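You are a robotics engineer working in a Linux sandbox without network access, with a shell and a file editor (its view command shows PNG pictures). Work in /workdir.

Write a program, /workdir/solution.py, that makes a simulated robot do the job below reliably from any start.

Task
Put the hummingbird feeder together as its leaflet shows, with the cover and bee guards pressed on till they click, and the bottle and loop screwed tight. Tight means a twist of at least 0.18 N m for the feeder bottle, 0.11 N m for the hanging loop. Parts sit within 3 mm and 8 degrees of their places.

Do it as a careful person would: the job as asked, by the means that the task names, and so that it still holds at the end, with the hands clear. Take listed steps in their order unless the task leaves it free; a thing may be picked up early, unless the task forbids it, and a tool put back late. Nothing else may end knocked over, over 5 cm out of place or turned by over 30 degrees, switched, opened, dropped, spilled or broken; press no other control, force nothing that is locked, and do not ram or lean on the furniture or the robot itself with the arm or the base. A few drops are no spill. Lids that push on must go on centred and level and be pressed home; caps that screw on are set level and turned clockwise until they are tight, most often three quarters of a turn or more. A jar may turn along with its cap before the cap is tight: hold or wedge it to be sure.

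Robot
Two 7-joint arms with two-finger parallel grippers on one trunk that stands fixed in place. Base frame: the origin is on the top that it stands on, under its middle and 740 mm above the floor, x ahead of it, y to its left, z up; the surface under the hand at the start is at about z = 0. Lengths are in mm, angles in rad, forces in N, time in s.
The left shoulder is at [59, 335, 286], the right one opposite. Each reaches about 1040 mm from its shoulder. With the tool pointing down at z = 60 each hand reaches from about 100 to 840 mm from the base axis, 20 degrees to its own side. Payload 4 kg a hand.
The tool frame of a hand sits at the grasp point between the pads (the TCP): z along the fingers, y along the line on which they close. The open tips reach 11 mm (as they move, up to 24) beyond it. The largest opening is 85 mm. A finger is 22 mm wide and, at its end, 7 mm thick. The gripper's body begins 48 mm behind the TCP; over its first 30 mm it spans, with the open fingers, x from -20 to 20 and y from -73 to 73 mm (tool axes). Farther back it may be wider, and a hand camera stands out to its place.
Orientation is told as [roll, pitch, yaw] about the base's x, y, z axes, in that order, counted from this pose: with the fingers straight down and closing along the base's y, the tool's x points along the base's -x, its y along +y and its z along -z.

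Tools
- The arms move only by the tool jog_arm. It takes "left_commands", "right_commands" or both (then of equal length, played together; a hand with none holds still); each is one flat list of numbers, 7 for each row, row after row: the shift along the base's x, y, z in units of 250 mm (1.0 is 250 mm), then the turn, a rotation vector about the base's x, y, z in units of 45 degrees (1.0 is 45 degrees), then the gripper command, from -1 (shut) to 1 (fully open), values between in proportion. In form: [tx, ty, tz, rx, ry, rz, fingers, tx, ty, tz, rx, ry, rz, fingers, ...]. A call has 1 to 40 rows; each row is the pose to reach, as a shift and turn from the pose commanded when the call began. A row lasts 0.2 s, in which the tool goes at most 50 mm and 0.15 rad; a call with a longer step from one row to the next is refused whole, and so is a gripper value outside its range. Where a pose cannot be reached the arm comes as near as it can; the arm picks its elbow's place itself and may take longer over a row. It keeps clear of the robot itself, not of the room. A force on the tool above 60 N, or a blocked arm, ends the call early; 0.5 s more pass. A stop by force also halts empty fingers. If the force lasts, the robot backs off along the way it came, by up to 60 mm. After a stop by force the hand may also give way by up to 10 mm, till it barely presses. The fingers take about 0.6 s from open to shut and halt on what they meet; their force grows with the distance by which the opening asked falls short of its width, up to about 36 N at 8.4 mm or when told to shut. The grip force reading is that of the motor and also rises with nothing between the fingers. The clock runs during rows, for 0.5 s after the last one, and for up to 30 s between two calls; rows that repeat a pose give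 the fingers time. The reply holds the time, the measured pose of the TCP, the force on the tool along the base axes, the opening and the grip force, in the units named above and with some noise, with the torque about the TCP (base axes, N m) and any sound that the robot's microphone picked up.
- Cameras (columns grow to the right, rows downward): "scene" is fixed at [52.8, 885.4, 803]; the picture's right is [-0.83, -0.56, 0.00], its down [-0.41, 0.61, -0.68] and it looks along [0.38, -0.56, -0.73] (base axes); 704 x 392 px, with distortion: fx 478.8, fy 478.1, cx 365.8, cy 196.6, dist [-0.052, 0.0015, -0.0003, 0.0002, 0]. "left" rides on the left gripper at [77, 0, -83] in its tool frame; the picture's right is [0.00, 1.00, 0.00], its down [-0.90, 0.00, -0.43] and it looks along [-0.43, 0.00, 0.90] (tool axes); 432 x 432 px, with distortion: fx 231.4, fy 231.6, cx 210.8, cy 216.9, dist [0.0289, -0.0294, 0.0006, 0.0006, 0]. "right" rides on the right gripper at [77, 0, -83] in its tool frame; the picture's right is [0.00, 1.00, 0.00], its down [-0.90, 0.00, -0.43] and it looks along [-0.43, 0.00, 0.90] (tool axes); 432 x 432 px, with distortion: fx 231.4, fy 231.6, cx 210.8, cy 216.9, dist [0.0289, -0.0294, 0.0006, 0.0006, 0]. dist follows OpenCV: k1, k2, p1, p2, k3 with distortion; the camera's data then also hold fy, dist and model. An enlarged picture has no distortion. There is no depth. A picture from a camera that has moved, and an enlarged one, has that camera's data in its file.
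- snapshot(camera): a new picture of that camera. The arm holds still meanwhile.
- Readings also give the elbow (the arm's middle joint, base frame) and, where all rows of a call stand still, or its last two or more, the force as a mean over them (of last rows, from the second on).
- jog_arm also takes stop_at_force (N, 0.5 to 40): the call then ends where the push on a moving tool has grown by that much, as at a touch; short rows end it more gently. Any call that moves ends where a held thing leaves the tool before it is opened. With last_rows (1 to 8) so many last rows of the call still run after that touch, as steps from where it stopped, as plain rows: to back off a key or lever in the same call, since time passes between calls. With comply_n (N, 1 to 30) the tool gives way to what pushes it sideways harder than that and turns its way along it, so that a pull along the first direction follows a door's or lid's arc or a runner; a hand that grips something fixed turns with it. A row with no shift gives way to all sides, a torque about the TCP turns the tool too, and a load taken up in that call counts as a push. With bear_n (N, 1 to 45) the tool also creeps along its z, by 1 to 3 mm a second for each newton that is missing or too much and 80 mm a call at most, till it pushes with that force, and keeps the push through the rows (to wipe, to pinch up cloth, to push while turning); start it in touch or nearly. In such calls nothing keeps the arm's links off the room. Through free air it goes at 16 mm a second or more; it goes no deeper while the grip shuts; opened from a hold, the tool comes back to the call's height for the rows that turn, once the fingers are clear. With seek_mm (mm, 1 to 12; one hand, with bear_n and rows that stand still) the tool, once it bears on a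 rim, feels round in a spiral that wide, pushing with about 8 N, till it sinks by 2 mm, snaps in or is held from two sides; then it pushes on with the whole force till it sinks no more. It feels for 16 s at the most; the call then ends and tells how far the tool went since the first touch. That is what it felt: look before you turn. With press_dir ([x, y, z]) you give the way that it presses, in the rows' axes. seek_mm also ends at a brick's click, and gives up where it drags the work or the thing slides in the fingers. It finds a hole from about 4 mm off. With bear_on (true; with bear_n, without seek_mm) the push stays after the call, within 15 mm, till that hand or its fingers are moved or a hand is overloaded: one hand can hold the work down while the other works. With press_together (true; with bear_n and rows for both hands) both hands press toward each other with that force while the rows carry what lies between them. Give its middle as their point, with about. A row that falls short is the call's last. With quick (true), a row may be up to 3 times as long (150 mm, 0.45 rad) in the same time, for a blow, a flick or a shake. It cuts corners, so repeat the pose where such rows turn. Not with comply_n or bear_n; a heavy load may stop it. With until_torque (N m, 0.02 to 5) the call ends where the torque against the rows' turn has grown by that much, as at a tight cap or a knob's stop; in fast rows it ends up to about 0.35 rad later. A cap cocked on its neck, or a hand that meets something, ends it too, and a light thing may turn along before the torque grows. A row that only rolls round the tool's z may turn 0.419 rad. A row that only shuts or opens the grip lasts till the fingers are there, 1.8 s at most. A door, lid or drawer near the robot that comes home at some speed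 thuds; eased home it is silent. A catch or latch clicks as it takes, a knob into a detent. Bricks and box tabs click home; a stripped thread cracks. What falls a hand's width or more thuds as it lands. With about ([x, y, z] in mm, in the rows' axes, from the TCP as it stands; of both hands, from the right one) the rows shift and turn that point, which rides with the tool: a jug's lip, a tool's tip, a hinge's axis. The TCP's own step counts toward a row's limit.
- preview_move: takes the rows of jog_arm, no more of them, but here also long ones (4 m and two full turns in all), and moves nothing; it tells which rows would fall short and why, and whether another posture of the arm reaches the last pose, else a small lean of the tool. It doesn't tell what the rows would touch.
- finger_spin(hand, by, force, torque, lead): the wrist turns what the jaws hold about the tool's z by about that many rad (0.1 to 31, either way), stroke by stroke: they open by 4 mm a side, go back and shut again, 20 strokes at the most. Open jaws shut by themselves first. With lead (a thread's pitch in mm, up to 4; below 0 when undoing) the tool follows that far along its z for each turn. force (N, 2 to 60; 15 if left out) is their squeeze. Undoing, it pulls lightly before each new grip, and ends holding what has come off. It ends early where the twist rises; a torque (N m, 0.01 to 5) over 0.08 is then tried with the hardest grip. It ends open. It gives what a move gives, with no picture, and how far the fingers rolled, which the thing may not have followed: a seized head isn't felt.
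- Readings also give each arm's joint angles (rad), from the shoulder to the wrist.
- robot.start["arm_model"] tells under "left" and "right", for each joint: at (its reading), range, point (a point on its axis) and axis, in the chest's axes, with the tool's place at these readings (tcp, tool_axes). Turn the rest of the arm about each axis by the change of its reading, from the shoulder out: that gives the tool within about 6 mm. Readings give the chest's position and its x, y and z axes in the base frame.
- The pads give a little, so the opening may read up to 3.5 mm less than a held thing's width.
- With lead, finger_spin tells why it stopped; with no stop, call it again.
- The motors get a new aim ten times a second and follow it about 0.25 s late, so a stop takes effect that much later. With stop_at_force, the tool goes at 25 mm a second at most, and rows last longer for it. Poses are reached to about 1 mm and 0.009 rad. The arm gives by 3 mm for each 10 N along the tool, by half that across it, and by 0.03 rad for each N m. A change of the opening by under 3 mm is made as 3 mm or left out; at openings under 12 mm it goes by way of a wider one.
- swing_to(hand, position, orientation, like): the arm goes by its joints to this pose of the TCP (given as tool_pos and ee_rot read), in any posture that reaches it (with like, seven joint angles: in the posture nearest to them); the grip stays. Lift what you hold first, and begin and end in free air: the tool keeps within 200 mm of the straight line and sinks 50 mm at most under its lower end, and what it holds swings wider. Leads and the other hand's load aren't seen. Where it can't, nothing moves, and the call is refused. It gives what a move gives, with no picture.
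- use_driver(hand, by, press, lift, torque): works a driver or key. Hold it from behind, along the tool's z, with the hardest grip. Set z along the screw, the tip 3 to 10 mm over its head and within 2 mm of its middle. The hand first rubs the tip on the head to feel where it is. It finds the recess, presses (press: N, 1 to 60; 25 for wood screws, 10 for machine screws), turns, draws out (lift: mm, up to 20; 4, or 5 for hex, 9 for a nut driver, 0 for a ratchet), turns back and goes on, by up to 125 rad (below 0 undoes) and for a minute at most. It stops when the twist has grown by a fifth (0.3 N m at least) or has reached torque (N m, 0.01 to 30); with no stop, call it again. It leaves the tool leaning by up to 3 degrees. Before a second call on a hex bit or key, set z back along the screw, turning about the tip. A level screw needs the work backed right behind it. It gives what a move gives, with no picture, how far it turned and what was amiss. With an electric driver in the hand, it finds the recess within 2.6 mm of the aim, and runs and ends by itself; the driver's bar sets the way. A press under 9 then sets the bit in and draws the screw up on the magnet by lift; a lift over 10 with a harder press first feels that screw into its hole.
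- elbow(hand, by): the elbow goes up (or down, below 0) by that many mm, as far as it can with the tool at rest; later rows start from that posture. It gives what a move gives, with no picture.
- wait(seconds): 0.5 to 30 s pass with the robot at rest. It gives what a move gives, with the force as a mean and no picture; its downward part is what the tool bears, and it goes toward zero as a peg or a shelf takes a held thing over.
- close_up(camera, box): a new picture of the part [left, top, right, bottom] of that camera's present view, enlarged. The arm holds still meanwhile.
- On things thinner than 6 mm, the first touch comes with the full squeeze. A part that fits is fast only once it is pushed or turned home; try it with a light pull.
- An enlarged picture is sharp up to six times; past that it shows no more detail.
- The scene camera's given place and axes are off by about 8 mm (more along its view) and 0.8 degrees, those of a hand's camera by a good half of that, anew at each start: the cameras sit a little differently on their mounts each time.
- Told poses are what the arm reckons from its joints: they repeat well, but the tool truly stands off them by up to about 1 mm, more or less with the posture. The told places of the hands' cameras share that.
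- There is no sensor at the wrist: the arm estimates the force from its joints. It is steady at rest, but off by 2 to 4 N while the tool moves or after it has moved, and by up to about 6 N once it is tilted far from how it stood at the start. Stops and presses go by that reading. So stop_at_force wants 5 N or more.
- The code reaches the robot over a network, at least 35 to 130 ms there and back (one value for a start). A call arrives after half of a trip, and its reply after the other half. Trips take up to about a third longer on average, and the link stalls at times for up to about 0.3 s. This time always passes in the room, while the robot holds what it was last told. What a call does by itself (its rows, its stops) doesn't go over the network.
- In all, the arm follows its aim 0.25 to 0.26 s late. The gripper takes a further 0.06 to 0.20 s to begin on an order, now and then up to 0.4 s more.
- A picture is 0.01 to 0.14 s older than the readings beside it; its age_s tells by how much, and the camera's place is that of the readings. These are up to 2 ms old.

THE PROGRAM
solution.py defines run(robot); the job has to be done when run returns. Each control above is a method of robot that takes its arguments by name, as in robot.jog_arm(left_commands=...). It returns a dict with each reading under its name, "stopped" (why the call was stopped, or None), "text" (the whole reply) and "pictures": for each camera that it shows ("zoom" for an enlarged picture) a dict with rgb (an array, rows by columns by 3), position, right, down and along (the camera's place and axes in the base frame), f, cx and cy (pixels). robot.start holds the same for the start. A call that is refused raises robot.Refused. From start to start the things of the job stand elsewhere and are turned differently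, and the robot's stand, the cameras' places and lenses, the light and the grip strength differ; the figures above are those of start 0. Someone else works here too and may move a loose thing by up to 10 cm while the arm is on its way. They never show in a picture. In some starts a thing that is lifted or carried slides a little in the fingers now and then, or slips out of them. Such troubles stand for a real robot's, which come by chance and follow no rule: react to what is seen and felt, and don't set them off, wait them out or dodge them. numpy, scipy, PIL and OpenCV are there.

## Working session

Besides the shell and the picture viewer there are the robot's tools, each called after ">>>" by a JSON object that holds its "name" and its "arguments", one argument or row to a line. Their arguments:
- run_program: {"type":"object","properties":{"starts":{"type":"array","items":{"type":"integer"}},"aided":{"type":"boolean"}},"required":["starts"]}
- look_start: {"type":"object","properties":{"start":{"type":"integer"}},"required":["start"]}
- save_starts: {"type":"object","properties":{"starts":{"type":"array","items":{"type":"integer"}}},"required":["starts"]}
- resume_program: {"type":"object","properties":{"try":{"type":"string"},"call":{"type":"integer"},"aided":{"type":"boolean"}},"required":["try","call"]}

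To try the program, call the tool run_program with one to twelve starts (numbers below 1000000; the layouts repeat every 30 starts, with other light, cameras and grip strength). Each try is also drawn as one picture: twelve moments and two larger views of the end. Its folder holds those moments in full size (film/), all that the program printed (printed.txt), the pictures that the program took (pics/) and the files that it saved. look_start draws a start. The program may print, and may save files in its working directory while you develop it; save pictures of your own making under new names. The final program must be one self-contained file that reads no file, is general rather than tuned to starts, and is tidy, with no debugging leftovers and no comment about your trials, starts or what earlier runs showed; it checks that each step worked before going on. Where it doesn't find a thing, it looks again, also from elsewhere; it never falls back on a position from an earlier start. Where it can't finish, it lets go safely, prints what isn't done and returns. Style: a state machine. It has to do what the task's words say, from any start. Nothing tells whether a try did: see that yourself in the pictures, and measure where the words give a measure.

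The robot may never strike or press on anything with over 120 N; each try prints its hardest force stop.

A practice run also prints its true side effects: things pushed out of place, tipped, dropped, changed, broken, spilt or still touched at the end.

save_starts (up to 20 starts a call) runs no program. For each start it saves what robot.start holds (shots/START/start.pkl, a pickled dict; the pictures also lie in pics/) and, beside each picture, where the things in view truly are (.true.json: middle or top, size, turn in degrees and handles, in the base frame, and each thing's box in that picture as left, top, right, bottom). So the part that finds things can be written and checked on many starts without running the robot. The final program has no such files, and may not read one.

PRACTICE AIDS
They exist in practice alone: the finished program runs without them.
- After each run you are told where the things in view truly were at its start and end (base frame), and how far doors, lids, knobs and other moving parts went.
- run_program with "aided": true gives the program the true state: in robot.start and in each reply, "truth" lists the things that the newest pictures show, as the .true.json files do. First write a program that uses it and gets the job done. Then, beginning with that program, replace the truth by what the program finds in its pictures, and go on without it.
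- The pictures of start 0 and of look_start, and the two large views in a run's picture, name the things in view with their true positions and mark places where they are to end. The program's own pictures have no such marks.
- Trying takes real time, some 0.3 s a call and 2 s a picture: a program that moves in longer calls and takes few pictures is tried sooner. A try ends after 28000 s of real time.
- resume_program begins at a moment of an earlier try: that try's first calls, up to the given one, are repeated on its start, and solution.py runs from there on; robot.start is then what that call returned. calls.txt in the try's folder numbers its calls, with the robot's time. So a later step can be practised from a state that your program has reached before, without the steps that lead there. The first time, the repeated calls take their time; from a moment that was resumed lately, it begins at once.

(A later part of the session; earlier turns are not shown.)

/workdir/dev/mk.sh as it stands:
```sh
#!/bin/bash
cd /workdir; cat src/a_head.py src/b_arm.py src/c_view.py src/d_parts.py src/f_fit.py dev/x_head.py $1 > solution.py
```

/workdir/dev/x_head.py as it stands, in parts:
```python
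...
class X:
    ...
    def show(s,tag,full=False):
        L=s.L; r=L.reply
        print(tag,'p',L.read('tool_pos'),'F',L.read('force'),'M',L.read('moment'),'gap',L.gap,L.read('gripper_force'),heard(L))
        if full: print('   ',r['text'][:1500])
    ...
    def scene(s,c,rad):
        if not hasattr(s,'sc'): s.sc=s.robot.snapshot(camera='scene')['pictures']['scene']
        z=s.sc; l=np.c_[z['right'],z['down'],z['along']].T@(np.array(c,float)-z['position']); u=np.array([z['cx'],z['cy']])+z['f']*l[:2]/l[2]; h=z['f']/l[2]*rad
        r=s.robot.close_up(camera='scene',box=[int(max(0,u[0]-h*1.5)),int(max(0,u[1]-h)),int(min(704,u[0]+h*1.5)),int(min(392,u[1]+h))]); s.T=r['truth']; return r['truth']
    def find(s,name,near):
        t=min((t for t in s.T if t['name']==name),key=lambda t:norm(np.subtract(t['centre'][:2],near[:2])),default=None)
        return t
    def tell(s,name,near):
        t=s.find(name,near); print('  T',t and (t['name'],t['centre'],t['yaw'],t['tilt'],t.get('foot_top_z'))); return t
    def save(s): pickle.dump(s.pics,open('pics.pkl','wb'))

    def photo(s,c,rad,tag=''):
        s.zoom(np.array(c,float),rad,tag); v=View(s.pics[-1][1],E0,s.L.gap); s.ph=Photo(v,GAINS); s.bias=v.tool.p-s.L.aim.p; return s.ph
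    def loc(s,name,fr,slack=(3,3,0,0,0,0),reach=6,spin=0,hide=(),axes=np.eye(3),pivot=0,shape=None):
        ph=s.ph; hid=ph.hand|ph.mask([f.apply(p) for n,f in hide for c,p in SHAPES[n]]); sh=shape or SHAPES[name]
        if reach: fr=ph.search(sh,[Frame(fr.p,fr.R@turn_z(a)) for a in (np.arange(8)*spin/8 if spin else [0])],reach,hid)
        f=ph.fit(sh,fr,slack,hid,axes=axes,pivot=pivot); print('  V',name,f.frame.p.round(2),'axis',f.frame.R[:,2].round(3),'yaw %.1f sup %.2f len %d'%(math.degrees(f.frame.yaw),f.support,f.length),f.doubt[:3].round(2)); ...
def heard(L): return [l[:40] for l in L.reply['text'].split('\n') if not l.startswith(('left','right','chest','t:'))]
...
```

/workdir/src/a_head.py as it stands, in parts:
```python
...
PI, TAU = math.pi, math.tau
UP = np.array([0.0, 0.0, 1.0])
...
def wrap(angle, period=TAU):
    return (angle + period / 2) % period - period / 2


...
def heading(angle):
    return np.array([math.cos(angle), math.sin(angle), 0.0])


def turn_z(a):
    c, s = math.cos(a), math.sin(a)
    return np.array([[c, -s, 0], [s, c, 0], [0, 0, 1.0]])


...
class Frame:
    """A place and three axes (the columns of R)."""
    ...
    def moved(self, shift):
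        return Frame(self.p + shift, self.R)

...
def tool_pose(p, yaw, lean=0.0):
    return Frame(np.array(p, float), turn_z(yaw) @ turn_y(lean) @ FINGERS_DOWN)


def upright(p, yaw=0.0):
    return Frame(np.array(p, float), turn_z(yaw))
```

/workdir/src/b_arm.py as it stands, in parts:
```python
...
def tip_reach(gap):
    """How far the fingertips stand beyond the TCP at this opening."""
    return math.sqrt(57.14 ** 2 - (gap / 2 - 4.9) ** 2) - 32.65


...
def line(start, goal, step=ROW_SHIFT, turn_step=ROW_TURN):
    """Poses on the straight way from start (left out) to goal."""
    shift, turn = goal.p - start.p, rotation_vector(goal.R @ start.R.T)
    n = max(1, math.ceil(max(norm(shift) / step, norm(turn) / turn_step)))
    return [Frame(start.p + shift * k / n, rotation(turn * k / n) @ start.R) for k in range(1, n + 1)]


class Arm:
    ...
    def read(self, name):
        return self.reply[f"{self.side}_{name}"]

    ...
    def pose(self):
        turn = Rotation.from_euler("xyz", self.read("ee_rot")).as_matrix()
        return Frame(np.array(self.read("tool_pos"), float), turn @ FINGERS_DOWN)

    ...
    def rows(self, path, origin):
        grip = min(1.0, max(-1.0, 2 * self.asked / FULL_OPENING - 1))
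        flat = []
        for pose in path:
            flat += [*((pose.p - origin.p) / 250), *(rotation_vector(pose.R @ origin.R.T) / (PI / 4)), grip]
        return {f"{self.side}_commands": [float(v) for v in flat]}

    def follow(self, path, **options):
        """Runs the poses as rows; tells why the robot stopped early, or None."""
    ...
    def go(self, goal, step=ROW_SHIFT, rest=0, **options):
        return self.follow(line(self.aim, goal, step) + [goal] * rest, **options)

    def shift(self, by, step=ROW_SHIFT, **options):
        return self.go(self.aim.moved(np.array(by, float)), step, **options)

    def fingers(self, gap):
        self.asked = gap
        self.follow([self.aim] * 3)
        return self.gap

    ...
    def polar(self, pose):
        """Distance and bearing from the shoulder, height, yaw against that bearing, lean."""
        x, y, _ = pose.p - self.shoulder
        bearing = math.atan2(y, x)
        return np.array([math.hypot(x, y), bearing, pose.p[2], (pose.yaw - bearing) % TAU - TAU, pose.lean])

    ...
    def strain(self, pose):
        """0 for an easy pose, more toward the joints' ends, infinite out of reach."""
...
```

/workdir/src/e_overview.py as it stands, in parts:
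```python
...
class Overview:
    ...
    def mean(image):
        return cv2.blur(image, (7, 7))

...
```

>>> {"name": "resume_program", "arguments": {
  "try": "014_start0",
  "call": 208,
  "aided": true
}}

```text
start 0: the program ran to its end; ended at 317 s after 33 calls; force stops 0; side effects: feeder bottle is still touched; picture: runs/015_start0/film.png
truly, at the start (base frame, mm): feeder basin middle [289.0, 342.0, 12.0], turned -92.0 degrees; perch ring middle [263.0, 168.0, 12.0], turned -84.0 degrees; feeder flower middle [351.0, 486.0, 5.0], turned -149.0 degrees; feeder flower middle [408.0, 285.0, 5.0], turned -116.0 degrees; feeder flower middle [521.0, 35.0, 5.0], turned 140.0 degrees; feeder flower middle [542.0, 130.0, 5.0], turned 59.0 degrees; ant moat middle [479.0, 519.0, 11.0], turned -110.0 degrees; feeder cover middle [196.0, 485.0, 17.0], turned -93.0 degrees; bee guard middle [406.0, 542.0, 7.0], turned 133.0 degrees; bee guard middle [406.0, 386.0, 7.0], turned -103.0 degrees; bee guard middle [496.0, 330.0, 7.0], turned 160.0 degrees; bee guard middle [382.0, 170.0, 7.0], turned -14.0 degrees; feeder bottle middle [407.0, 631.0, 28.0], turned 27.0 degrees; hanging loop middle [461.0, 219.0, 10.0], turned 10.0 degrees; feeder leaflet middle [634.0, 460.0, 133.0], turned -90.0 degrees; sealing ring middle [385.0, -20.0, 5.0], turned -90.0 degrees
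truly, at the end (base frame, mm): feeder basin middle [405.0, 77.0, 12.0], turned -99.0 degrees; perch ring middle [405.0, 76.0, 26.0], turned -99.0 degrees; feeder flower middle [364.0, 83.0, 33.0], turned -157.0 degrees; feeder flower middle [399.0, 36.0, 33.0], turned -34.0 degrees; feeder flower middle [411.0, 117.0, 33.0], turned -140.0 degrees; feeder flower middle [446.0, 70.0, 33.0], turned 52.0 degrees; ant moat middle [479.0, 519.0, 11.0], turned -110.0 degrees; feeder cover middle [405.0, 77.0, 34.0], turned -99.0 degrees; bee guard middle [365.0, 83.0, 42.0], turned 120.0 degrees; bee guard middle [412.0, 117.0, 42.0], turned -22.0 degrees; bee guard middle [446.0, 70.0, 42.0], turned 150.0 degrees; bee guard middle [398.0, 36.0, 42.0], turned 61.0 degrees; feeder bottle middle [405.0, 77.0, 115.0], turned 8.0 degrees; hanging loop middle [461.0, 219.0, 10.0], turned 10.0 degrees; sealing ring middle [385.0, -20.0, 5.0], turned -90.0 degrees; medium fountain tier middle [410.0, -120.0, 14.0], turned -90.0 degrees
0.39 [404.5, 78.8, 149.1] [-0.6, 4.0, 13.0] [-0.11, -0.18, 0.07] [] -17.0 46.0 0 -96.0 [405.0, 78.0, 34.0] -95.0
0.78 [404.6, 78.7, 148.9] [-0.2, 3.5, 13.3] [-0.15, 0.08, 0.02] [] -39.0 45.0 0 -96.0 [405.0, 78.0, 34.0] -95.0
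1.17 [404.8, 78.6, 148.6] [-0.4, 2.6, 15.8] [0.08, -0.17, 0.15] [] -62.0 45.0 0 -96.0 [405.0, 78.0, 34.0] -95.0
1.56 [405.1, 78.6, 148.4] [-0.1, 4.4, 14.5] [-0.1, -0.12, 0.1] [] -84.0 45.0 0 -96.0 [405.0, 78.0, 34.0] -96.0
1.95 [405.1, 78.4, 148.1] [0.8, 3.2, 14.1] [-0.22, 0.08, 0.19] [] -106.0 45.0 0 -96.0 [405.0, 78.0, 34.0] -96.0
2.34 [405.5, 77.9, 148.2] [0.9, 2.6, 17.2] [-0.17, 0.17, 0.12] [] -128.0 45.0 0 -97.0 [405.0, 78.0, 34.0] -96.0
2.73 [405.5, 77.8, 147.9] [0.3, 1.2, 14.3] [-0.19, 0.2, 0.1] [] -151.0 44.0 0 -97.0 [405.0, 78.0, 34.0] -96.0
3.12 [405.5, 77.7, 147.7] [-0.4, 2.1, 14.4] [-0.07, 0.19, 0.11] [] -173.0 44.0 0 -97.0 [405.0, 78.0, 34.0] -96.0
3.51 [405.2, 77.1, 147.0] [1.9, 1.1, 14.0] [-0.1, 0.55, 0.13] [] 165.0 44.0 0 -98.0 [406.0, 77.0, 34.0] -97.0
3.90 [404.9, 76.9, 146.8] [2.1, -0.4, 13.6] [0.26, 0.36, 0.06] [] 142.0 44.0 0 -99.0 [405.0, 77.0, 34.0] -98.0
4.29 [404.8, 76.7, 146.5] [2.5, -0.8, 14.1] [0.07, 0.36, 0.08] [] 120.0 43.0 0 -99.0 [405.0, 77.0, 34.0] -98.0
4.68 [404.9, 76.6, 146.4] [1.1, -1.9, 14.3] [0.33, 0.29, 0.14] [] 97.0 43.0 0 -99.0 [405.0, 77.0, 34.0] -98.0
5.08 [404.8, 76.7, 146.1] [-0.8, 0.8, 16.0] [0.13, -0.05, 0.03] [] 75.0 43.0 0 -99.0 [405.0, 77.0, 34.0] -99.0
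5.46 [404.8, 76.8, 145.9] [0.4, 0.6, 14.0] [0.2, 0.09, 0.07] [] 53.0 43.0 0 -99.0 [405.0, 77.0, 34.0] -99.0
5.85 [404.7, 76.9, 145.6] [1.1, 0.3, 14.0] [0.28, -0.04, 0.17] [] 31.0 42.0 0 -99.0 [405.0, 77.0, 34.0] -99.0
6.24 [404.8, 76.9, 145.4] [1.7, -0.1, 14.8] [0.11, -0.16, 0.12] [] 8.0 42.0 0 -99.0 [405.0, 77.0, 34.0] -99.0
```

```bash
cd /workdir; tail -1 runs/015_start0/calls.txt; cat > dev/x7.py <<'EOF'
def run(robot):
    x=X(robot); L=x.L; S=np.array([402,80,0.]); L.asked=0
    for i in range(4):
        L.reply=robot.finger_spin(hand='left',by=8,force=30,torque=0.3,lead=4); L.aim=L.pose
        print([l for l in L.reply['text'].split('\n') if not l.startswith(('right','chest','left_e'))],[k for k in L.reply if not k.startswith(('left_','right','chest'))])
        x.scene(S+UP*80,110); b=x.find('feeder bottle',S); c=x.find('feeder cover',S); n=x.find('feeder basin',S)
        print(b['yaw'],b['foot_top_z'][0],b['tilt'],c['yaw'],c['centre'],n and n['yaw'])
        if i==1: break
EOF
dev/mk.sh dev/x7.py
```

```text
241 316.6 s close_up
```

>>> {"name": "resume_program", "arguments": {
  "try": "015_start0",
  "call": 241,
  "aided": true
}}

```text
start 0: the program ran to its end; ended at 405 s after 5 calls; force stops 0; side effects: none; picture: runs/016_start0/film.png
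truly, at the start (base frame, mm): feeder basin middle [289.0, 342.0, 12.0], turned -92.0 degrees; perch ring middle [263.0, 168.0, 12.0], turned -84.0 degrees; feeder flower middle [351.0, 486.0, 5.0], turned -149.0 degrees; feeder flower middle [408.0, 285.0, 5.0], turned -116.0 degrees; feeder flower middle [521.0, 35.0, 5.0], turned 140.0 degrees; feeder flower middle [542.0, 130.0, 5.0], turned 59.0 degrees; ant moat middle [479.0, 519.0, 11.0], turned -110.0 degrees; feeder cover middle [196.0, 485.0, 17.0], turned -93.0 degrees; bee guard middle [406.0, 542.0, 7.0], turned 133.0 degrees; bee guard middle [406.0, 386.0, 7.0], turned -103.0 degrees; bee guard middle [496.0, 330.0, 7.0], turned 160.0 degrees; bee guard middle [382.0, 170.0, 7.0], turned -14.0 degrees; feeder bottle middle [407.0, 631.0, 28.0], turned 27.0 degrees; hanging loop middle [461.0, 219.0, 10.0], turned 10.0 degrees; feeder leaflet middle [634.0, 460.0, 133.0], turned -90.0 degrees; sealing ring middle [385.0, -20.0, 5.0], turned -90.0 degrees
truly, at the end (base frame, mm): feeder basin middle [406.0, 77.0, 12.0], turned 40.0 degrees; perch ring middle [406.0, 77.0, 26.0], turned 48.0 degrees; feeder flower middle [432.0, 45.0, 33.0], turned -19.0 degrees; feeder flower middle [437.0, 104.0, 33.0], turned 104.0 degrees; feeder flower middle [375.0, 51.0, 33.0], turned -1.0 degrees; feeder flower middle [379.0, 109.0, 33.0], turned -170.0 degrees; ant moat middle [479.0, 519.0, 11.0], turned -110.0 degrees; feeder cover middle [406.0, 77.0, 34.0], turned 39.0 degrees; bee guard middle [432.0, 45.0, 42.0], turned -101.0 degrees; bee guard middle [374.0, 51.0, 42.0], turned 117.0 degrees; bee guard middle [380.0, 109.0, 42.0], turned -71.0 degrees; bee guard middle [438.0, 103.0, 42.0],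 turned -160.0 degrees; feeder bottle middle [406.0, 77.0, 111.0], turned 173.0 degrees; hanging loop middle [461.0, 219.0, 10.0], turned 10.0 degrees; sealing ring middle [385.0, -20.0, 5.0], turned -90.0 degrees; medium fountain tier middle [410.0, -120.0, 14.0], turned -90.0 degrees
['t: 360.3', 'left_tool_pos: [404.8, 77.0, 144.3]', 'left_force: [0.5, -0.7, -0.5]', 'left_mean force: [0.48, -0.58, -0.54]', 'left_moment: [0.15, 0.19, 0.01]', 'left_finger_gap: 69.2', 'left_gripper_force: 0.0', 'left_joint angles: [0.072, 0.653, -0.876, 1.782, 0.595, 1.009, 1.716]', 'fingers rolled: 7.994', 'strokes: 4'] ['stopped', 'text', 't', 'fingers rolled', 'strokes', 'truth', 'pictures']
-90.0 41.0 0 -56.0 [405.0, 77.0, 34.0] -55.0
['t: 405.3', 'left_tool_pos: [406.0, 76.5, 145.8]', 'left_force: [0.4, -0.5, -0.1]', 'left_mean force: [0.48, -0.51, -0.02]', 'left_moment: [0.12, 0.2, -0.06]', 'left_finger_gap: 69.2', 'left_gripper_force: 0.0', 'left_joint angles: [0.33, 0.532, -0.45, 1.775, 0.295, 0.925, 0.565]', 'fingers rolled: 7.994', 'strokes: 5'] ['stopped', 'text', 't', 'fingers rolled', 'strokes', 'truth', 'pictures']
173.0 38.0 0 39.0 [406.0, 77.0, 34.0] 40.0
```

```bash
cd /workdir; cat > dev/x8.py <<'EOF'
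def run(robot):
    x=X(robot); L=x.L; S=np.array([402,80,0.]); L.fingers(68)
    a=L.aim; L.follow([Frame(a.p,turn_z(0.4*k)@a.R) for k in list(range(1,16))+[15]]); L.fingers(0); x.show('regrip')
    tot=0
    for i in range(8):
        a=L.aim; n=12 if i==0 else 6 if i==1 else 3 
        L.follow([Frame(a.p,turn_z(-0.3*k)@a.R) for k in range(1,n+1)] if i<1 else [Frame(a.p,turn_z(-0.1*k)@a.R) for k in list(range(1,n+1))+[n,n]],bear_n=25); L.aim=L.pose; tot+=(a.yaw-L.pose.yaw)%TAU
        x.scene(S+UP*80,110); b=x.find('feeder bottle',S); c=x.find('feeder cover',S); n=x.find('feeder basin',S); p=x.find('perch ring',S)
        print('%.2f'%tot,L.read('tool_pos'),L.read('force'),L.read('moment'),heard(L),b['yaw'],b['foot_top_z'][0],b['tilt'],c['yaw'],c['centre'],n and n['yaw'],p['yaw'])
    L.fingers(68)
    a=L.aim; L.follow([Frame(a.p,turn_z(0.4*k)@a.R) for k in list(range(1,11))+[10]]); L.fingers(0); x.show('regrip')
    for i in range(8):
        a=L.aim; n=3 
        L.follow([Frame(a.p,turn_z(-0.1*k)@a.R) for k in list(range(1,n+1))+[n,n]],bear_n=25); L.aim=L.pose; tot+=(a.yaw-L.pose.yaw)%TAU
        x.scene(S+UP*80,110); b=x.find('feeder bottle',S); c=x.find('feeder cover',S); n=x.find('feeder basin',S); p=x.find('perch ring',S)
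        print('%.2f'%tot,L.read('tool_pos'),L.read('force'),L.read('moment'),heard(L),b['yaw'],b['foot_top_z'][0],b['tilt'],c['yaw'],c['centre'],n and n['yaw'],p['yaw'])
EOF
dev/mk.sh dev/x8.py
```

```text
(no output)
```

>>> {"name": "resume_program", "arguments": {
  "try": "015_start0",
  "call": 241,
  "aided": true
}}

```text
start 0: the program ran to its end; ended at 364 s after 39 calls; force stops 0; side effects: feeder bottle is still touched; picture: runs/017_start0/film.png
truly, at the start (base frame, mm): feeder basin middle [289.0, 342.0, 12.0], turned -92.0 degrees; perch ring middle [263.0, 168.0, 12.0], turned -84.0 degrees; feeder flower middle [351.0, 486.0, 5.0], turned -149.0 degrees; feeder flower middle [408.0, 285.0, 5.0], turned -116.0 degrees; feeder flower middle [521.0, 35.0, 5.0], turned 140.0 degrees; feeder flower middle [542.0, 130.0, 5.0], turned 59.0 degrees; ant moat middle [479.0, 519.0, 11.0], turned -110.0 degrees; feeder cover middle [196.0, 485.0, 17.0], turned -93.0 degrees; bee guard middle [406.0, 542.0, 7.0], turned 133.0 degrees; bee guard middle [406.0, 386.0, 7.0], turned -103.0 degrees; bee guard middle [496.0, 330.0, 7.0], turned 160.0 degrees; bee guard middle [382.0, 170.0, 7.0], turned -14.0 degrees; feeder bottle middle [407.0, 631.0, 28.0], turned 27.0 degrees; hanging loop middle [461.0, 219.0, 10.0], turned 10.0 degrees; feeder leaflet middle [634.0, 460.0, 133.0], turned -90.0 degrees; sealing ring middle [385.0, -20.0, 5.0], turned -90.0 degrees
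truly, at the end (base frame, mm): feeder basin middle [408.0, 75.0, 12.0], turned -69.0 degrees; perch ring middle [407.0, 75.0, 26.0], turned -69.0 degrees; feeder flower middle [369.0, 60.0, 33.0], turned -128.0 degrees; feeder flower middle [422.0, 37.0, 33.0], turned -5.0 degrees; feeder flower middle [393.0, 113.0, 33.0], turned -109.0 degrees; feeder flower middle [446.0, 90.0, 33.0], turned 82.0 degrees; ant moat middle [479.0, 519.0, 11.0], turned -110.0 degrees; feeder cover middle [407.0, 75.0, 34.0], turned -70.0 degrees; bee guard middle [369.0, 61.0, 42.0], turned 150.0 degrees; bee guard middle [393.0, 114.0, 42.0], turned 8.0 degrees; bee guard middle [446.0, 89.0, 42.0], turned -180.0 degrees; bee guard middle [422.0, 37.0, 42.0], turned 91.0 degrees; feeder bottle middle [407.0, 75.0, 114.0], turned -6.0 degrees; hanging loop middle [461.0, 219.0, 10.0], turned 10.0 degrees; sealing ring middle [385.0, -20.0, 5.0], turned -90.0 degrees; medium fountain tier middle [410.0, -120.0, 14.0], turned -90.0 degrees
regrip p [403.9, 77.4, 142.1] F [-1.5, -0.8, 6.4] M [0.07, 0.12, -0.03] gap 55.6 35.9 []
3.60 [403.7, 73.6, 139.8] [-3.3, -3.9, 23.2] [-0.03, 0.65, 0.16] [] 122.0 43.0 0 -76.0 [404.0, 75.0, 34.0] -75.0 -76.0
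4.20 [403.5, 74.6, 139.5] [-4.6, -0.9, 25.7] [0.19, 0.77, 0.08] [] 87.0 43.0 0 -75.0 [405.0, 76.0, 34.0] -74.0 -75.0
4.50 [403.2, 75.1, 139.3] [-4.5, -0.8, 24.7] [0.2, 0.61, 0.08] [] 70.0 42.0 0 -75.0 [405.0, 76.0, 34.0] -74.0 -75.0
4.80 [403.1, 76.0, 139.1] [-4.1, 0.6, 23.7] [0.39, 0.64, 0.2] [] 53.0 42.0 0 -75.0 [405.0, 76.0, 34.0] -74.0 -75.0
5.10 [403.3, 76.5, 138.8] [-4.9, 1.0, 26.1] [0.36, 0.59, 0.17] [] 36.0 42.0 0 -75.0 [405.0, 76.0, 34.0] -74.0 -75.0
5.40 [403.5, 77.2, 138.4] [-4.2, 1.8, 24.2] [0.58, 0.36, 0.22] [] 18.0 42.0 0 -75.0 [405.0, 76.0, 34.0] -74.0 -75.0
5.69 [403.9, 77.4, 138.2] [-2.9, 2.4, 25.1] [0.37, 0.38, 0.21] [] 2.0 42.0 0 -75.0 [405.0, 76.0, 34.0] -74.0 -75.0
5.99 [404.3, 77.6, 138.2] [0.5, 2.8, 25.0] [0.28, 0.2, -0.01] [] -16.0 42.0 0 -75.0 [405.0, 76.0, 34.0] -74.0 -75.0
regrip p [404.8, 77.9, 139.9] F [1.4, -0.3, 3.2] M [0.23, -0.03, 0.15] gap 55.6 35.7 []
6.29 [405.5, 78.5, 139.8] [-4.9, 1.8, 23.3] [0.33, -0.27, 0.07] [] 114.0 43.0 0 -68.0 [408.0, 76.0, 34.0] -67.0 -67.0
6.59 [406.2, 79.1, 139.5] [-4.8, 5.6, 26.2] [0.07, -0.25, 0.19] [] 97.0 43.0 0 -68.0 [408.0, 76.0, 34.0] -67.0 -67.0
6.89 [407.0, 79.5, 139.4] [-1.0, 5.2, 22.8] [-0.08, -0.16, 0.15] [] 80.0 42.0 0 -68.0 [408.0, 76.0, 34.0] -67.0 -67.0
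7.18 [408.0, 79.6, 139.3] [-0.5, 5.5, 25.4] [-0.17, 0.08, 0.2] [] 63.0 42.0 0 -68.0 [408.0, 76.0, 34.0] -67.0 -67.0
7.49 [408.8, 79.6, 138.8] [0.9, 4.7, 25.0] [0.05, 0.15, 0.05] [] 46.0 42.0 0 -68.0 [408.0, 76.0, 34.0] -67.0 -68.0
7.79 [409.6, 79.0, 138.8] [4.4, 4.1, 24.4] [0.03, 0.29, 0.07] [] 29.0 42.0 0 -69.0 [408.0, 76.0, 34.0] -68.0 -68.0
8.08 [410.2, 78.1, 138.2] [4.5, 2.4, 25.3] [0.2, 0.34, 0.1] [] 12.0 42.0 0 -69.0 [408.0, 76.0, 34.0] -68.0 -68.0
8.39 [410.1, 76.8, 138.5] [2.8, 1.7, 24.4] [0.16, 0.2, 0.15] [] -6.0 42.0 0 -70.0 [407.0, 75.0, 34.0] -69.0 -69.0
```

```bash
cd /workdir; cat > dev/x8.py <<'EOF'
def run(robot):
    x=X(robot); L=x.L; S=np.array([402,80,0.]); L.asked=0; tot=0
    def stroke(n,step,N,rest=1,**o):
        nonlocal tot
        a=L.aim; L.follow([Frame(a.p,turn_z(-step*k)@a.R) for k in list(range(1,n+1))+[n]*rest],bear_n=N,**o); L.aim=L.pose; tot+=(a.yaw-L.pose.yaw+.1)%TAU-.1
        x.scene(S+UP*80,110); b=x.find('feeder bottle',S); c=x.find('feeder cover',S); n=x.find('feeder basin',S); p=x.find('perch ring',S)
        print('%.2f'%tot,L.read('tool_pos'),L.read('force'),L.read('moment'),heard(L),b['yaw'],b['foot_top_z'][0],b['tilt'],c['yaw'],c['centre'],n and n['yaw'],p['yaw'])
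    def regrip(back,foot):
        L.shift([0,0,0.3*L.read('force')[2]]); x.show('unloaded'); L.fingers(74); x.show('open')
        x.photo(np.r_[L.pose.p[:2],foot+70],75,'regrip'); F=x.loc('bottle',upright([*L.pose.p[:2],foot]),(3,3,0,0,0,0),4); x.tell('feeder bottle',S)
        a=Frame(F.p+UP*108-x.bias,L.aim.R); n=round(back/0.4); L.go(a); L.follow([Frame(a.p,turn_z(0.4*k)@a.R) for k in list(range(1,n+1))+[n]]); L.fingers(0); x.show('regrip')
    stroke(20,0.3,15); regrip(6,42.4); stroke(15,0.3,25)
    for i in range(4): stroke(3,0.1,25,2)
    regrip(4,38.8)
    for i in range(12): stroke(2,0.1,30,3)
    x.save()
EOF
dev/mk.sh dev/x8.py
```

```text
(no output)
```

>>> {"name": "resume_program", "arguments": {
  "try": "014_start0",
  "call": 208,
  "aided": true
}}

```text
start 0: the program crashed; ended at 307 s after 8 calls; force stops 0; side effects: none; picture: runs/018_start0/film.png
truly, at the start (base frame, mm): feeder basin middle [289.0, 342.0, 12.0], turned -92.0 degrees; perch ring middle [263.0, 168.0, 12.0], turned -84.0 degrees; feeder flower middle [351.0, 486.0, 5.0], turned -149.0 degrees; feeder flower middle [408.0, 285.0, 5.0], turned -116.0 degrees; feeder flower middle [521.0, 35.0, 5.0], turned 140.0 degrees; feeder flower middle [542.0, 130.0, 5.0], turned 59.0 degrees; ant moat middle [479.0, 519.0, 11.0], turned -110.0 degrees; feeder cover middle [196.0, 485.0, 17.0], turned -93.0 degrees; bee guard middle [406.0, 542.0, 7.0], turned 133.0 degrees; bee guard middle [406.0, 386.0, 7.0], turned -103.0 degrees; bee guard middle [496.0, 330.0, 7.0], turned 160.0 degrees; bee guard middle [382.0, 170.0, 7.0], turned -14.0 degrees; feeder bottle middle [407.0, 631.0, 28.0], turned 27.0 degrees; hanging loop middle [461.0, 219.0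, 10.0], turned 10.0 degrees; feeder leaflet middle [634.0, 460.0, 133.0], turned -90.0 degrees; sealing ring middle [385.0, -20.0, 5.0], turned -90.0 degrees
truly, at the end (base frame, mm): feeder basin middle [405.0, 77.0, 12.0], turned -97.0 degrees; perch ring middle [405.0, 76.0, 26.0], turned -98.0 degrees; feeder flower middle [364.0, 82.0, 33.0], turned -156.0 degrees; feeder flower middle [400.0, 36.0, 33.0], turned -33.0 degrees; feeder flower middle [410.0, 117.0, 33.0], turned -139.0 degrees; feeder flower middle [446.0, 71.0, 33.0], turned 53.0 degrees; ant moat middle [479.0, 519.0, 11.0], turned -110.0 degrees; feeder cover middle [405.0, 77.0, 34.0], turned -98.0 degrees; bee guard middle [364.0, 83.0, 42.0], turned 121.0 degrees; bee guard middle [411.0, 117.0, 42.0], turned -20.0 degrees; bee guard middle [446.0, 71.0, 42.0], turned 152.0 degrees; bee guard middle [399.0, 36.0, 42.0], turned 63.0 degrees; feeder bottle middle [405.0, 77.0, 115.0], turned 22.0 degrees; hanging loop middle [461.0, 219.0, 10.0], turned 10.0 degrees; sealing ring middle [385.0, -20.0, 5.0], turned -90.0 degrees; medium fountain tier middle [410.0, -120.0, 14.0], turned -90.0 degrees
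6.00 [404.5, 77.1, 145.5] [0.5, 0.7, 13.7] [0.05, -0.21, -0.04] [] 22.0 42.0 0 -98.0 [405.0, 77.0, 34.0] -97.0 -98.0
unloaded p [404.4, 77.2, 145.5] F [1.2, -0.6, 5.1] M [-0.01, -0.31, -0.05] gap 55.2 35.6 []
open p [404.4, 77.2, 145.5] F [-0.4, 0.2, -0.3] M [-0.01, -0.07, -0.06] gap 74.4 0.1 []
  V bottle [404.66  78.32  42.4 ] axis [0. 0. 1.] yaw -0.0 sup 0.47 len 129 [0.12 0.08 0.  ]
  T ('feeder bottle', [405.0, 77.0, 115.0], 22.0, 0, [42.0, 187.0])
Traceback (most recent call last):
  File "solution.py", line 738, in run
    stroke(20,0.3,15); regrip(6,42.4); stroke(15,0.3,25)
                       ~~~~~~^^^^^^^^
  File "solution.py", line 737, in regrip
    a=Frame(F.p+UP*108-x.bias,L.aim.R); n=round(back/0.4); L.go(a); L.follow([Frame(a.p,turn_z(0.4*k)@a.R) for k in list(range(1,n+1))+[n]]); L.fingers(0); x.show('regrip')
                                                                    ~~~~~~~~^^^^^^^^^^^^^^^^^^^^^^^^^^^^^^^^^^^^^^^^^^^^^^^^^^^^^^^^^^^^^^^^
  File "solution.py", line 182, in follow
    self.reply = self.robot.jog_arm(**self.rows(part, self.aim), **options)
                 ~~~~~~~~~~~~~~~~~~^^^^^^^^^^^^^^^^^^^^^^^^^^^^^^^^^^^^^^^^
Refused: row 1 steps farther than a row can; nothing moved
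```

```bash
cd /workdir; sed -i 's/L.go(a); L.follow/L.go(a); a=L.aim; L.follow/' dev/x8.py; dev/mk.sh dev/x8.py
```

```text
(no output)
```

>>> {"name": "resume_program", "arguments": {
  "try": "014_start0",
  "call": 208,
  "aided": true
}}

```text
start 0: the program ran to its end; ended at 357 s after 49 calls; force stops 0; side effects: feeder bottle is still touched; picture: runs/019_start0/film.png
truly, at the start (base frame, mm): feeder basin middle [289.0, 342.0, 12.0], turned -92.0 degrees; perch ring middle [263.0, 168.0, 12.0], turned -84.0 degrees; feeder flower middle [351.0, 486.0, 5.0], turned -149.0 degrees; feeder flower middle [408.0, 285.0, 5.0], turned -116.0 degrees; feeder flower middle [521.0, 35.0, 5.0], turned 140.0 degrees; feeder flower middle [542.0, 130.0, 5.0], turned 59.0 degrees; ant moat middle [479.0, 519.0, 11.0], turned -110.0 degrees; feeder cover middle [196.0, 485.0, 17.0], turned -93.0 degrees; bee guard middle [406.0, 542.0, 7.0], turned 133.0 degrees; bee guard middle [406.0, 386.0, 7.0], turned -103.0 degrees; bee guard middle [496.0, 330.0, 7.0], turned 160.0 degrees; bee guard middle [382.0, 170.0, 7.0], turned -14.0 degrees; feeder bottle middle [407.0, 631.0, 28.0], turned 27.0 degrees; hanging loop middle [461.0, 219.0, 10.0], turned 10.0 degrees; feeder leaflet middle [634.0, 460.0, 133.0], turned -90.0 degrees; sealing ring middle [385.0, -20.0, 5.0], turned -90.0 degrees
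truly, at the end (base frame, mm): feeder basin middle [407.0, 73.0, 12.0], turned -164.0 degrees; perch ring middle [406.0, 73.0, 26.0], turned -174.0 degrees; feeder flower middle [401.0, 115.0, 33.0], turned 130.0 degrees; feeder flower middle [365.0, 67.0, 33.0], turned -108.0 degrees; feeder flower middle [447.0, 79.0, 33.0], turned 147.0 degrees; feeder flower middle [413.0, 32.0, 33.0], turned -21.0 degrees; ant moat middle [479.0, 519.0, 11.0], turned -110.0 degrees; feeder cover middle [407.0, 73.0, 34.0], turned -173.0 degrees; bee guard middle [402.0, 114.0, 42.0], turned 47.0 degrees; bee guard middle [447.0, 78.0, 42.0], turned -95.0 degrees; bee guard middle [412.0, 33.0, 42.0], turned 77.0 degrees; bee guard middle [366.0, 68.0, 42.0], turned -12.0 degrees; feeder bottle middle [407.0, 73.0, 110.0], turned -80.0 degrees; hanging loop middle [461.0, 219.0, 10.0], turned 10.0 degrees; sealing ring middle [385.0, -20.0, 5.0], turned -90.0 degrees; medium fountain tier middle [410.0, -120.0, 14.0], turned -90.0 degrees
2, 0.06] gap 56.0 35.8 []
10.49 [401.3, 75.3, 144.7] [-6.2, 0.1, 23.4] [0.39, 0.23, 0.22] [] 124.0 39.0 0 -101.0 [403.0, 76.0, 34.0] -100.0 -101.0
10.79 [401.1, 75.8, 144.5] [-7.6, 1.5, 24.6] [0.33, 0.16, 0.15] [] 107.0 39.0 0 -100.0 [403.0, 76.0, 34.0] -100.0 -101.0
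11.10 [401.2, 76.5, 144.1] [-9.0, 2.5, 26.1] [0.15, 0.07, 0.11] [] 89.0 39.0 0 -100.0 [403.0, 76.0, 34.0] -100.0 -101.0
11.39 [402.8, 76.7, 143.9] [-6.3, 2.1, 25.6] [0.02, -0.05, 0.14] [] 72.0 39.0 0 -101.0 [405.0, 76.0, 34.0] -100.0 -101.0
11.69 [403.1, 77.2, 143.7] [-5.3, 3.6, 25.3] [-0.01, 0.18, 0.09] [] 55.0 39.0 0 -101.0 [405.0, 76.0, 34.0] -100.0 -101.0
unloaded p [403.0, 77.2, 143.7] F [-0.6, 0.0, 10.1] M [-0.08, 0.06, 0.07] gap 56.0 35.5 []
open p [402.7, 77.6, 143.7] F [0.6, -0.3, -1.0] M [0.09, 0.13, 0.08] gap 74.8 0.1 []
  V bottle [403.57  76.44  38.8 ] axis [0. 0. 1.] yaw -0.0 sup 0.57 len 156 [0.08 0.1  0.  ]
  T ('feeder bottle', [405.0, 76.0, 111.0], 55.0, 0, [39.0, 184.0])
regrip p [403.6, 77.1, 141.1] F [0.0, 0.5, -0.7] M [-0.22, -0.01, 0.08] gap 56.0 35.9 []
11.89 [403.7, 77.2, 140.9] [-6.6, 3.6, 29.5] [0.12, 0.09, 0.19] [] 44.0 39.0 0 -101.0 [404.0, 77.0, 34.0] -100.0 -101.0
12.10 [403.7, 77.3, 140.8] [-6.6, 3.1, 29.3] [0.29, 0.09, 0.17] [] 32.0 38.0 0 -101.0 [404.0, 77.0, 34.0] -100.0 -101.0
12.29 [403.8, 77.4, 140.6] [-6.4, 4.0, 29.1] [0.1, 0.0, 0.16] [] 21.0 38.0 0 -101.0 [404.0, 77.0, 34.0] -100.0 -101.0
12.49 [403.9, 77.6, 140.2] [-6.0, 4.4, 29.8] [0.1, 0.09, 0.01] [] 9.0 38.0 0 -101.0 [405.0, 77.0, 34.0] -100.0 -101.0
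12.69 [404.0, 77.7, 140.0] [-5.6, 4.0, 28.3] [0.2, 0.21, -0.01] [] -2.0 38.0 0 -101.0 [405.0, 77.0, 34.0] -100.0 -101.0
12.89 [407.1, 76.3, 140.0] [0.3, 1.5, 30.6] [0.0, 0.35, 0.21] [] -13.0 38.0 0 -107.0 [408.0, 75.0, 34.0] -105.0 -107.0
13.08 [407.9, 74.6, 139.5] [-1.1, 0.4, 29.5] [-0.27, 0.03, 0.24] [] -24.0 38.0 0 -118.0 [408.0, 74.0, 34.0] -115.0 -118.0
13.28 [407.4, 74.4, 139.1] [0.2, -0.6, 29.2] [-0.1, 0.23, 0.29] [] -35.0 38.0 0 -129.0 [408.0, 74.0, 34.0] -124.0 -129.0
13.48 [407.7, 74.2, 138.8] [-0.2, -0.7, 31.7] [0.01, 0.09, 0.26] [] -47.0 38.0 0 -140.0 [408.0, 73.0, 34.0] -134.0 -140.0
13.69 [408.0, 74.6, 138.4] [0.5, -0.8, 29.5] [-0.02, 0.29, 0.3] [] -58.0 38.0 0 -151.0 [408.0, 73.0, 34.0] -144.0 -151.0
13.89 [407.2, 74.5, 138.0] [-0.7, -0.5, 28.9] [0.29, 0.15, 0.16] [] -69.0 38.0 0 -162.0 [407.0, 74.0, 34.0] -154.0 -163.0
14.08 [407.0, 74.2, 137.6] [-1.4, 1.2, 30.9] [0.01, 0.07, 0.25] [] -80.0 38.0 0 -173.0 [407.0, 73.0, 34.0] -164.0 -174.0
```

```bash
cd /workdir; python3 -c "
import pickle,numpy as np
d=pickle.load(open('shots/0/start.pkl','rb'))
for s in ('left','right'):
    m=d['arm_model'][s]
    for k,v in m.items(): print(s,k,np.round(v,3).tolist())
"; cat > dev/x9.py <<'EOF'
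def run(robot):
    x=X(robot); L=x.L; R=x.R; S=np.array([402,79,0.]); L.asked=0; d=math.radians
    def T():
        x.scene(S+UP*80,130); b=x.find('feeder bottle',S); c=x.find('feeder cover',S); n=x.find('feeder basin',S); p=x.find('perch ring',S); g=x.find('bee guard',[400,38])
        print('  T',b['yaw'],b['foot_top_z'][0],b['tilt'],'cover',c['yaw'],c['centre'],'rel',wrap(b['yaw']-c['yaw'],360),n and n['yaw'],p['yaw'],g['centre'],g['tilt'])
    a=d(-93); lean=d(68); corner=S+38.5*heading(a)+UP*40.5
    g=tool_pose(corner,a,lean); g=g.moved(g.R@[11,0,-tip_reach(15)]); print(g.p,R.polar(g),R.strain(g))
    R.asked=26; pre=g.moved(heading(a)*25+UP*25); hi=pre.moved(UP*200)
    path=line(R.aim,hi)+line(hi,pre); print(robot.preview_move(**R.rows(path,R.aim))['text'])
    print(R.follow(path+[pre])); print(R.read('joint angles'),R.read('elbow'),R.pose.p-pre.p)
    print(R.go(g,step=4,stop_at_force=8)); print(R.pose.p-g.p,R.read('force')); robot.snapshot(camera='right'); print(R.fingers(0),R.read('force')); T()
    L.reply=R.reply
    for tq in (0.25,0.25,0.4,0.6,0.9,1.4):
        L.reply=robot.finger_spin(hand='left',by=16,force=30,torque=tq,lead=4); L.aim=L.pose
        print(tq,[l for l in L.reply['text'].split('\n') if not l.startswith(('right','chest','left_e','left_m','left_g'))],L.reply['right_force']); T()
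    robot.snapshot(camera='right'); robot.snapshot(camera='scene')
EOF
dev/mk.sh dev/x9.py
```

```text
left at [-0.136, 0.524, 0.576, 1.404, -0.287, 1.297, -2.413]
left range [[-3.054, 3.054], [-2.199, 2.199], [-3.054, 3.054], [0.035, 2.531], [-3.054, 3.054], [-2.042, 2.042], [-3.054, 3.054]]
left point [[60.0, 330.0, -128.3], [59.3, 335.3, 0.0], [162.8, 356.0, 182.1], [270.8, 365.4, 362.5], [424.3, 494.1, 304.4], [500.5, 561.8, 275.7], [500.6, 561.7, 108.3]]
left axis [[0.0, 0.0, -1.0], [-0.136, 0.991, 0.0], [0.496, 0.068, 0.866], [-0.581, 0.767, 0.273], [0.718, 0.641, -0.27], [-0.666, 0.746, 0.0], [-0.0, 0.0, -1.0]]Traceback (most recent call last):
  File "<string>", line 6, in <module>
    for k,v in m.items(): print(s,k,np.round(v,3).tolist())
                                    ~~~~~~~~^^^^^
    return _wrapfunc(a, 'round', decimals=decimals, out=out)
    return _wrapit(obj, method, *args, **kwds)
    result = getattr(arr, method)(*args, **kwds)
numpy._core._exceptions._UFuncOutputCastingError: Cannot cast ufunc 'multiply' output from dtype('float64') to dtype('bool') with casting rule 'same_kind'
```

>>> {"name": "resume_program", "arguments": {
  "try": "014_start0",
  "call": 208,
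  "aided": true
}}

```text
start 0: the program ran to its end; ended at 408 s after 21 calls; force stops 0; side effects: feeder guard3 is still touched; feeder bottle is still touched; picture: runs/020_start0/film.png
truly, at the start (base frame, mm): feeder basin middle [289.0, 342.0, 12.0], turned -92.0 degrees; perch ring middle [263.0, 168.0, 12.0], turned -84.0 degrees; feeder flower middle [351.0, 486.0, 5.0], turned -149.0 degrees; feeder flower middle [408.0, 285.0, 5.0], turned -116.0 degrees; feeder flower middle [521.0, 35.0, 5.0], turned 140.0 degrees; feeder flower middle [542.0, 130.0, 5.0], turned 59.0 degrees; ant moat middle [479.0, 519.0, 11.0], turned -110.0 degrees; feeder cover middle [196.0, 485.0, 17.0], turned -93.0 degrees; bee guard middle [406.0, 542.0, 7.0], turned 133.0 degrees; bee guard middle [406.0, 386.0, 7.0], turned -103.0 degrees; bee guard middle [496.0, 330.0, 7.0], turned 160.0 degrees; bee guard middle [382.0, 170.0, 7.0], turned -14.0 degrees; feeder bottle middle [407.0, 631.0, 28.0], turned 27.0 degrees; hanging loop middle [461.0, 219.0, 10.0], turned 10.0 degrees; feeder leaflet middle [634.0, 460.0, 133.0], turned -90.0 degrees; sealing ring middle [385.0, -20.0, 5.0], turned -90.0 degrees
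truly, at the end (base frame, mm): feeder basin middle [436.0, 56.0, 15.0], turned -152.0 degrees; perch ring middle [435.0, 56.0, 29.0], turned -153.0 degrees; feeder flower middle [416.0, 92.0, 36.0], turned 149.0 degrees; feeder flower middle [399.0, 37.0, 33.0], turned -88.0 degrees; feeder flower middle [471.0, 74.0, 38.0], turned 167.0 degrees; feeder flower middle [454.0, 19.0, 35.0], turned -1.0 degrees; ant moat middle [479.0, 519.0, 11.0], turned -110.0 degrees; feeder cover middle [435.0, 55.0, 36.0], turned -153.0 degrees; bee guard middle [417.0, 92.0, 45.0], turned 66.0 degrees; bee guard middle [472.0, 73.0, 47.0], turned -75.0 degrees; bee guard middle [453.0, 18.0, 44.0], turned 97.0 degrees; bee guard middle [398.0, 37.0, 42.0], turned 64.0 degrees; feeder bottle middle [432.0, 52.0, 113.0], turned -62.0 degrees; hanging loop middle [461.0, 219.0, 10.0], turned 10.0 degrees; sealing ring middle [385.0, -20.0, 5.0], turned -90.0 degrees; medium fountain tier middle [410.0, -120.0, 14.0], turned -90.0 degrees
0490327 ]
None
[-0.61521835  0.45302673 -0.3509673 ] [-1.6, -0.7, 5.0]
14.8 [-1.1, -0.9, 5.8]
  T 5.0 46.0 1 cover -93.0 [402.0, 79.0, 34.0] rel 98.0 -92.0 -93.0 [400.0, 38.0, 42.0] 0
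0.25 ['t: 363.2', 'left_tool_pos: [416.2, 77.5, 144.8]', 'left_force: [1.6, -0.1, -1.0]', 'left_finger_gap: 68.4', 'left_joint angles: [0.375, 0.511, -0.354, 1.791, 0.241, 0.867, 0.03]', 'fingers rolled: 13.125', 'strokes: 6', 'stopped: the twist at the wrist rose to the torque asked for'] [-2.4, -0.6, 2.7]
  T -33.0 38.0 0 cover -126.0 [424.0, 71.0, 34.0] rel 93.0 -125.0 -125.0 [400.0, 38.0, 42.0] 0
0.25 ['t: 377.1', 'left_tool_pos: [424.7, 77.0, 148.7]', 'left_force: [0.3, 0.9, -1.1]', 'left_finger_gap: 68.8', 'left_joint angles: [0.288, 0.525, -0.466, 1.782, 0.314, 0.871, 0.403]', 'fingers rolled: 0.314', 'strokes: 2', 'stopped: the twist at the wrist rose to the torque asked for'] [-2.9, 0.9, 1.9]
  T -55.0 38.0 0 cover -148.0 [435.0, 59.0, 34.0] rel 93.0 -148.0 -148.0 [400.0, 38.0, 42.0] 0
0.4 ['t: 401.1', 'left_tool_pos: [435.9, 85.3, 169.8]', 'left_force: [1.0, 1.2, 0.0]', 'left_finger_gap: 0.0', 'left_joint angles: [0.178, 0.525, -0.6, 1.742, 0.387, 0.946, 0.86]', 'fingers rolled: 0.436', 'strokes: 2', 'stopped: the grip shut on nothing'] [-1.5, -1.9, 3.3]
  T -62.0 39.0 4 cover -153.0 [435.0, 55.0, 36.0] rel 91.0 -152.0 -153.0 [398.0, 37.0, 42.0] 4
0.6 ['t: 403.2', 'left_tool_pos: [436.1, 85.4, 169.8]', 'left_force: [0.7, 1.1, -0.2]', 'left_finger_gap: 0.0', 'left_joint angles: [0.178, 0.525, -0.6, 1.742, 0.387, 0.948, 0.86]', 'fingers rolled: 0.0', 'strokes: 0', 'stopped: the jaws are shut, and hold nothing'] [-0.8, -1.5, 3.7]
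  T -62.0 38.0 3 cover -153.0 [435.0, 55.0, 36.0] rel 91.0 -152.0 -153.0 [398.0, 37.0, 42.0] 4
0.9 ['t: 405.3', 'left_tool_pos: [436.1, 85.4, 169.8]', 'left_force: [0.9, 1.0, -0.2]', 'left_finger_gap: 0.0', 'left_joint angles: [0.178, 0.525, -0.6, 1.742, 0.387, 0.948, 0.86]', 'fingers rolled: 0.0', 'strokes: 0', 'stopped: the jaws are shut, and hold nothing'] [-0.8, -1.6, 3.8]
  T -62.0 38.0 3 cover -153.0 [435.0, 55.0, 36.0] rel 91.0 -152.0 -153.0 [398.0, 37.0, 42.0] 4
1.4 ['t: 407.5', 'left_tool_pos: [436.1, 85.4, 169.8]', 'left_force: [0.8, 1.1, -0.2]', 'left_finger_gap: 0.0', 'left_joint angles: [0.178, 0.525, -0.6, 1.742, 0.387, 0.948, 0.86]', 'fingers rolled: 0.0', 'strokes: 0', 'stopped: the jaws are shut, and hold nothing'] [-0.9, -1.5, 3.6]
  T -62.0 38.0 3 cover -153.0 [435.0, 55.0, 36.0] rel 91.0 -152.0 -153.0 [398.0, 37.0, 42.0] 4
```

```bash
cd /workdir; python3 -c "
import pickle,numpy as np
d=pickle.load(open('shots/0/start.pkl','rb'))
for s in ('left','right'):
    m=d['arm_model'][s]
    for k,v in m.items():
        if s=='right' or k not in('at','range','point','axis'): print(s,k,v)
"; head -4 runs/020_start0/printed.txt | cut -c1-300; grep -n "" runs/020_start0/calls.txt | sed -n '208,220p' | tr '\n' ' '; cat > dev/x9.py <<'EOF'
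def run(robot):
    x=X(robot); L=x.L; R=x.R; S=np.array([402,79,0.]); L.asked=0; R.asked=0; d=math.radians; tot=0
    def T():
        x.scene(S+UP*80,130); b=x.find('feeder bottle',S); c=x.find('feeder cover',S); n=x.find('feeder basin',S); p=x.find('perch ring',S); g=x.find('bee guard',[400,38])
        return ('T',b['foot_top_z'][0],b['tilt'],'cov',c['yaw'],c['centre'][:2],'rel',wrap(b['yaw']-c['yaw'],360),g['tilt'])
    def stroke(n,step,N,rest=1,**o):
        nonlocal tot
        a=L.aim; y=L.pose.yaw; path=[Frame(a.p,turn_z(-step*k)@a.R) for k in list(range(1,n+1))+[n]*rest]
        L.follow(path,**(dict(bear_n=N) if N else {}),**o); 
        if not L.reply['stopped']: L.aim=path[-1]
        tot+=(y-L.pose.yaw+.1)%TAU-.1
        m=[L.read('moment')[2]]+[robot.wait(seconds=0.5)['left_moment'][2] for i in range(3 if not N else 0)]
        print('%.3f'%tot,L.read('tool_pos'),L.read('force'),'M %.2f'%np.mean(m),L.reply['right_force'],heard(L),*T())
    def regrip(back,foot):
        L.aim=L.pose; L.shift([0,0,0.3*L.read('force')[2]]); L.fingers(74)
        x.photo(np.r_[L.pose.p[:2],foot+70],75,'regrip'); F=x.loc('bottle',upright([*L.pose.p[:2],foot]),(3,3,0,0,0,0),4)
        a=Frame(F.p+UP*108-x.bias,L.aim.R); n=round(back/0.4); L.go(a); a=L.aim; L.follow([Frame(a.p,turn_z(0.4*k)@a.R) for k in list(range(1,n+1))+[n]]); L.fingers(0); x.show('regrip')
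    stroke(20,0.3,8); regrip(6,42.4); stroke(15,0.3,8); regrip(3,39.5); stroke(6,0.3,8); 
    stroke(38,0.03,0,2,until_torque=0.25)
    for i in range(12): stroke(1,0.03,0,2)
    robot.snapshot(camera='right'); robot.snapshot(camera='scene'); x.save()
EOF
dev/mk.sh dev/x9.py
```

```text
left slides [False, False, False, False, False, False, False]
left tcp [500.6, 561.7, -33.8]
left tool_axes [[-1.0, -0.0001, 0.0001], [-0.0001, 1.0, 0.0001], [-0.0001, 0.0001, -1.0]]
right at [0.79465, 0.37315, -0.01449, 1.46067, 0.00559, 1.30533, 2.33263]
right range [[-3.05433, 3.05433], [-2.19911, 2.19911], [-3.05433, 3.05433], [0.03491, 2.53073], [-3.05433, 3.05433], [-2.04204, 2.04204], [-3.05433, 3.05433]]
right point [[60.0, -330.0, -128.3], [63.8, -333.8, 0.0], [122.1, -283.5, 195.9], [171.2, -224.4, 391.9], [305.4, -74.3, 337.7], [375.9, -0.1, 310.2], [376.1, 0.3, 142.7]]
right axis [[0.0, 0.0, 1.0], [-0.7137, 0.7005, 0.0], [-0.2553, -0.2601, -0.9312], [-0.723, 0.6908, 0.0053], [-0.6661, -0.6991, 0.2599], [-0.724, 0.6898, -0.0002], [-0.0018, -0.0016, 1.0]]
right slides [False, False, False, False, False, False, False]
right tcp [376.3, 0.5, 0.7]
right tool_axes [[-1.0, -0.0006, -0.0018], [-0.0006, 1.0, 0.0016], [0.0018, 0.0016, -1.0]]
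[399.01521835  22.04697327  59.8509673 ] [488.73899303   0.80396419  59.8509673   -2.4271204    1.18682389] 1.8065142121283373
every row is in reach
None
[0.667, 1.168, 0.745, 2.251, -1.881, 1.871, 3.058] [370.0, -94.8, 447.2] [ 0.09318056 -0.2812349   0.0490327 ]
208:208 293.8 s close_up 209:209 293.9 s preview_move 210:210 299.6 s jog_arm 211:211 301.9 s jog_arm 212:212 302.0 s snapshot 213:213 303.5 s jog_arm 214:214 303.6 s snapshot 215:215 303.7 s close_up 216:216 363.2 s finger_spin 217:217 363.3 s close_up 218:218 377.1 s finger_spin 219:219 377.1 s close_up 220:220 401.1 s finger_spin 
```

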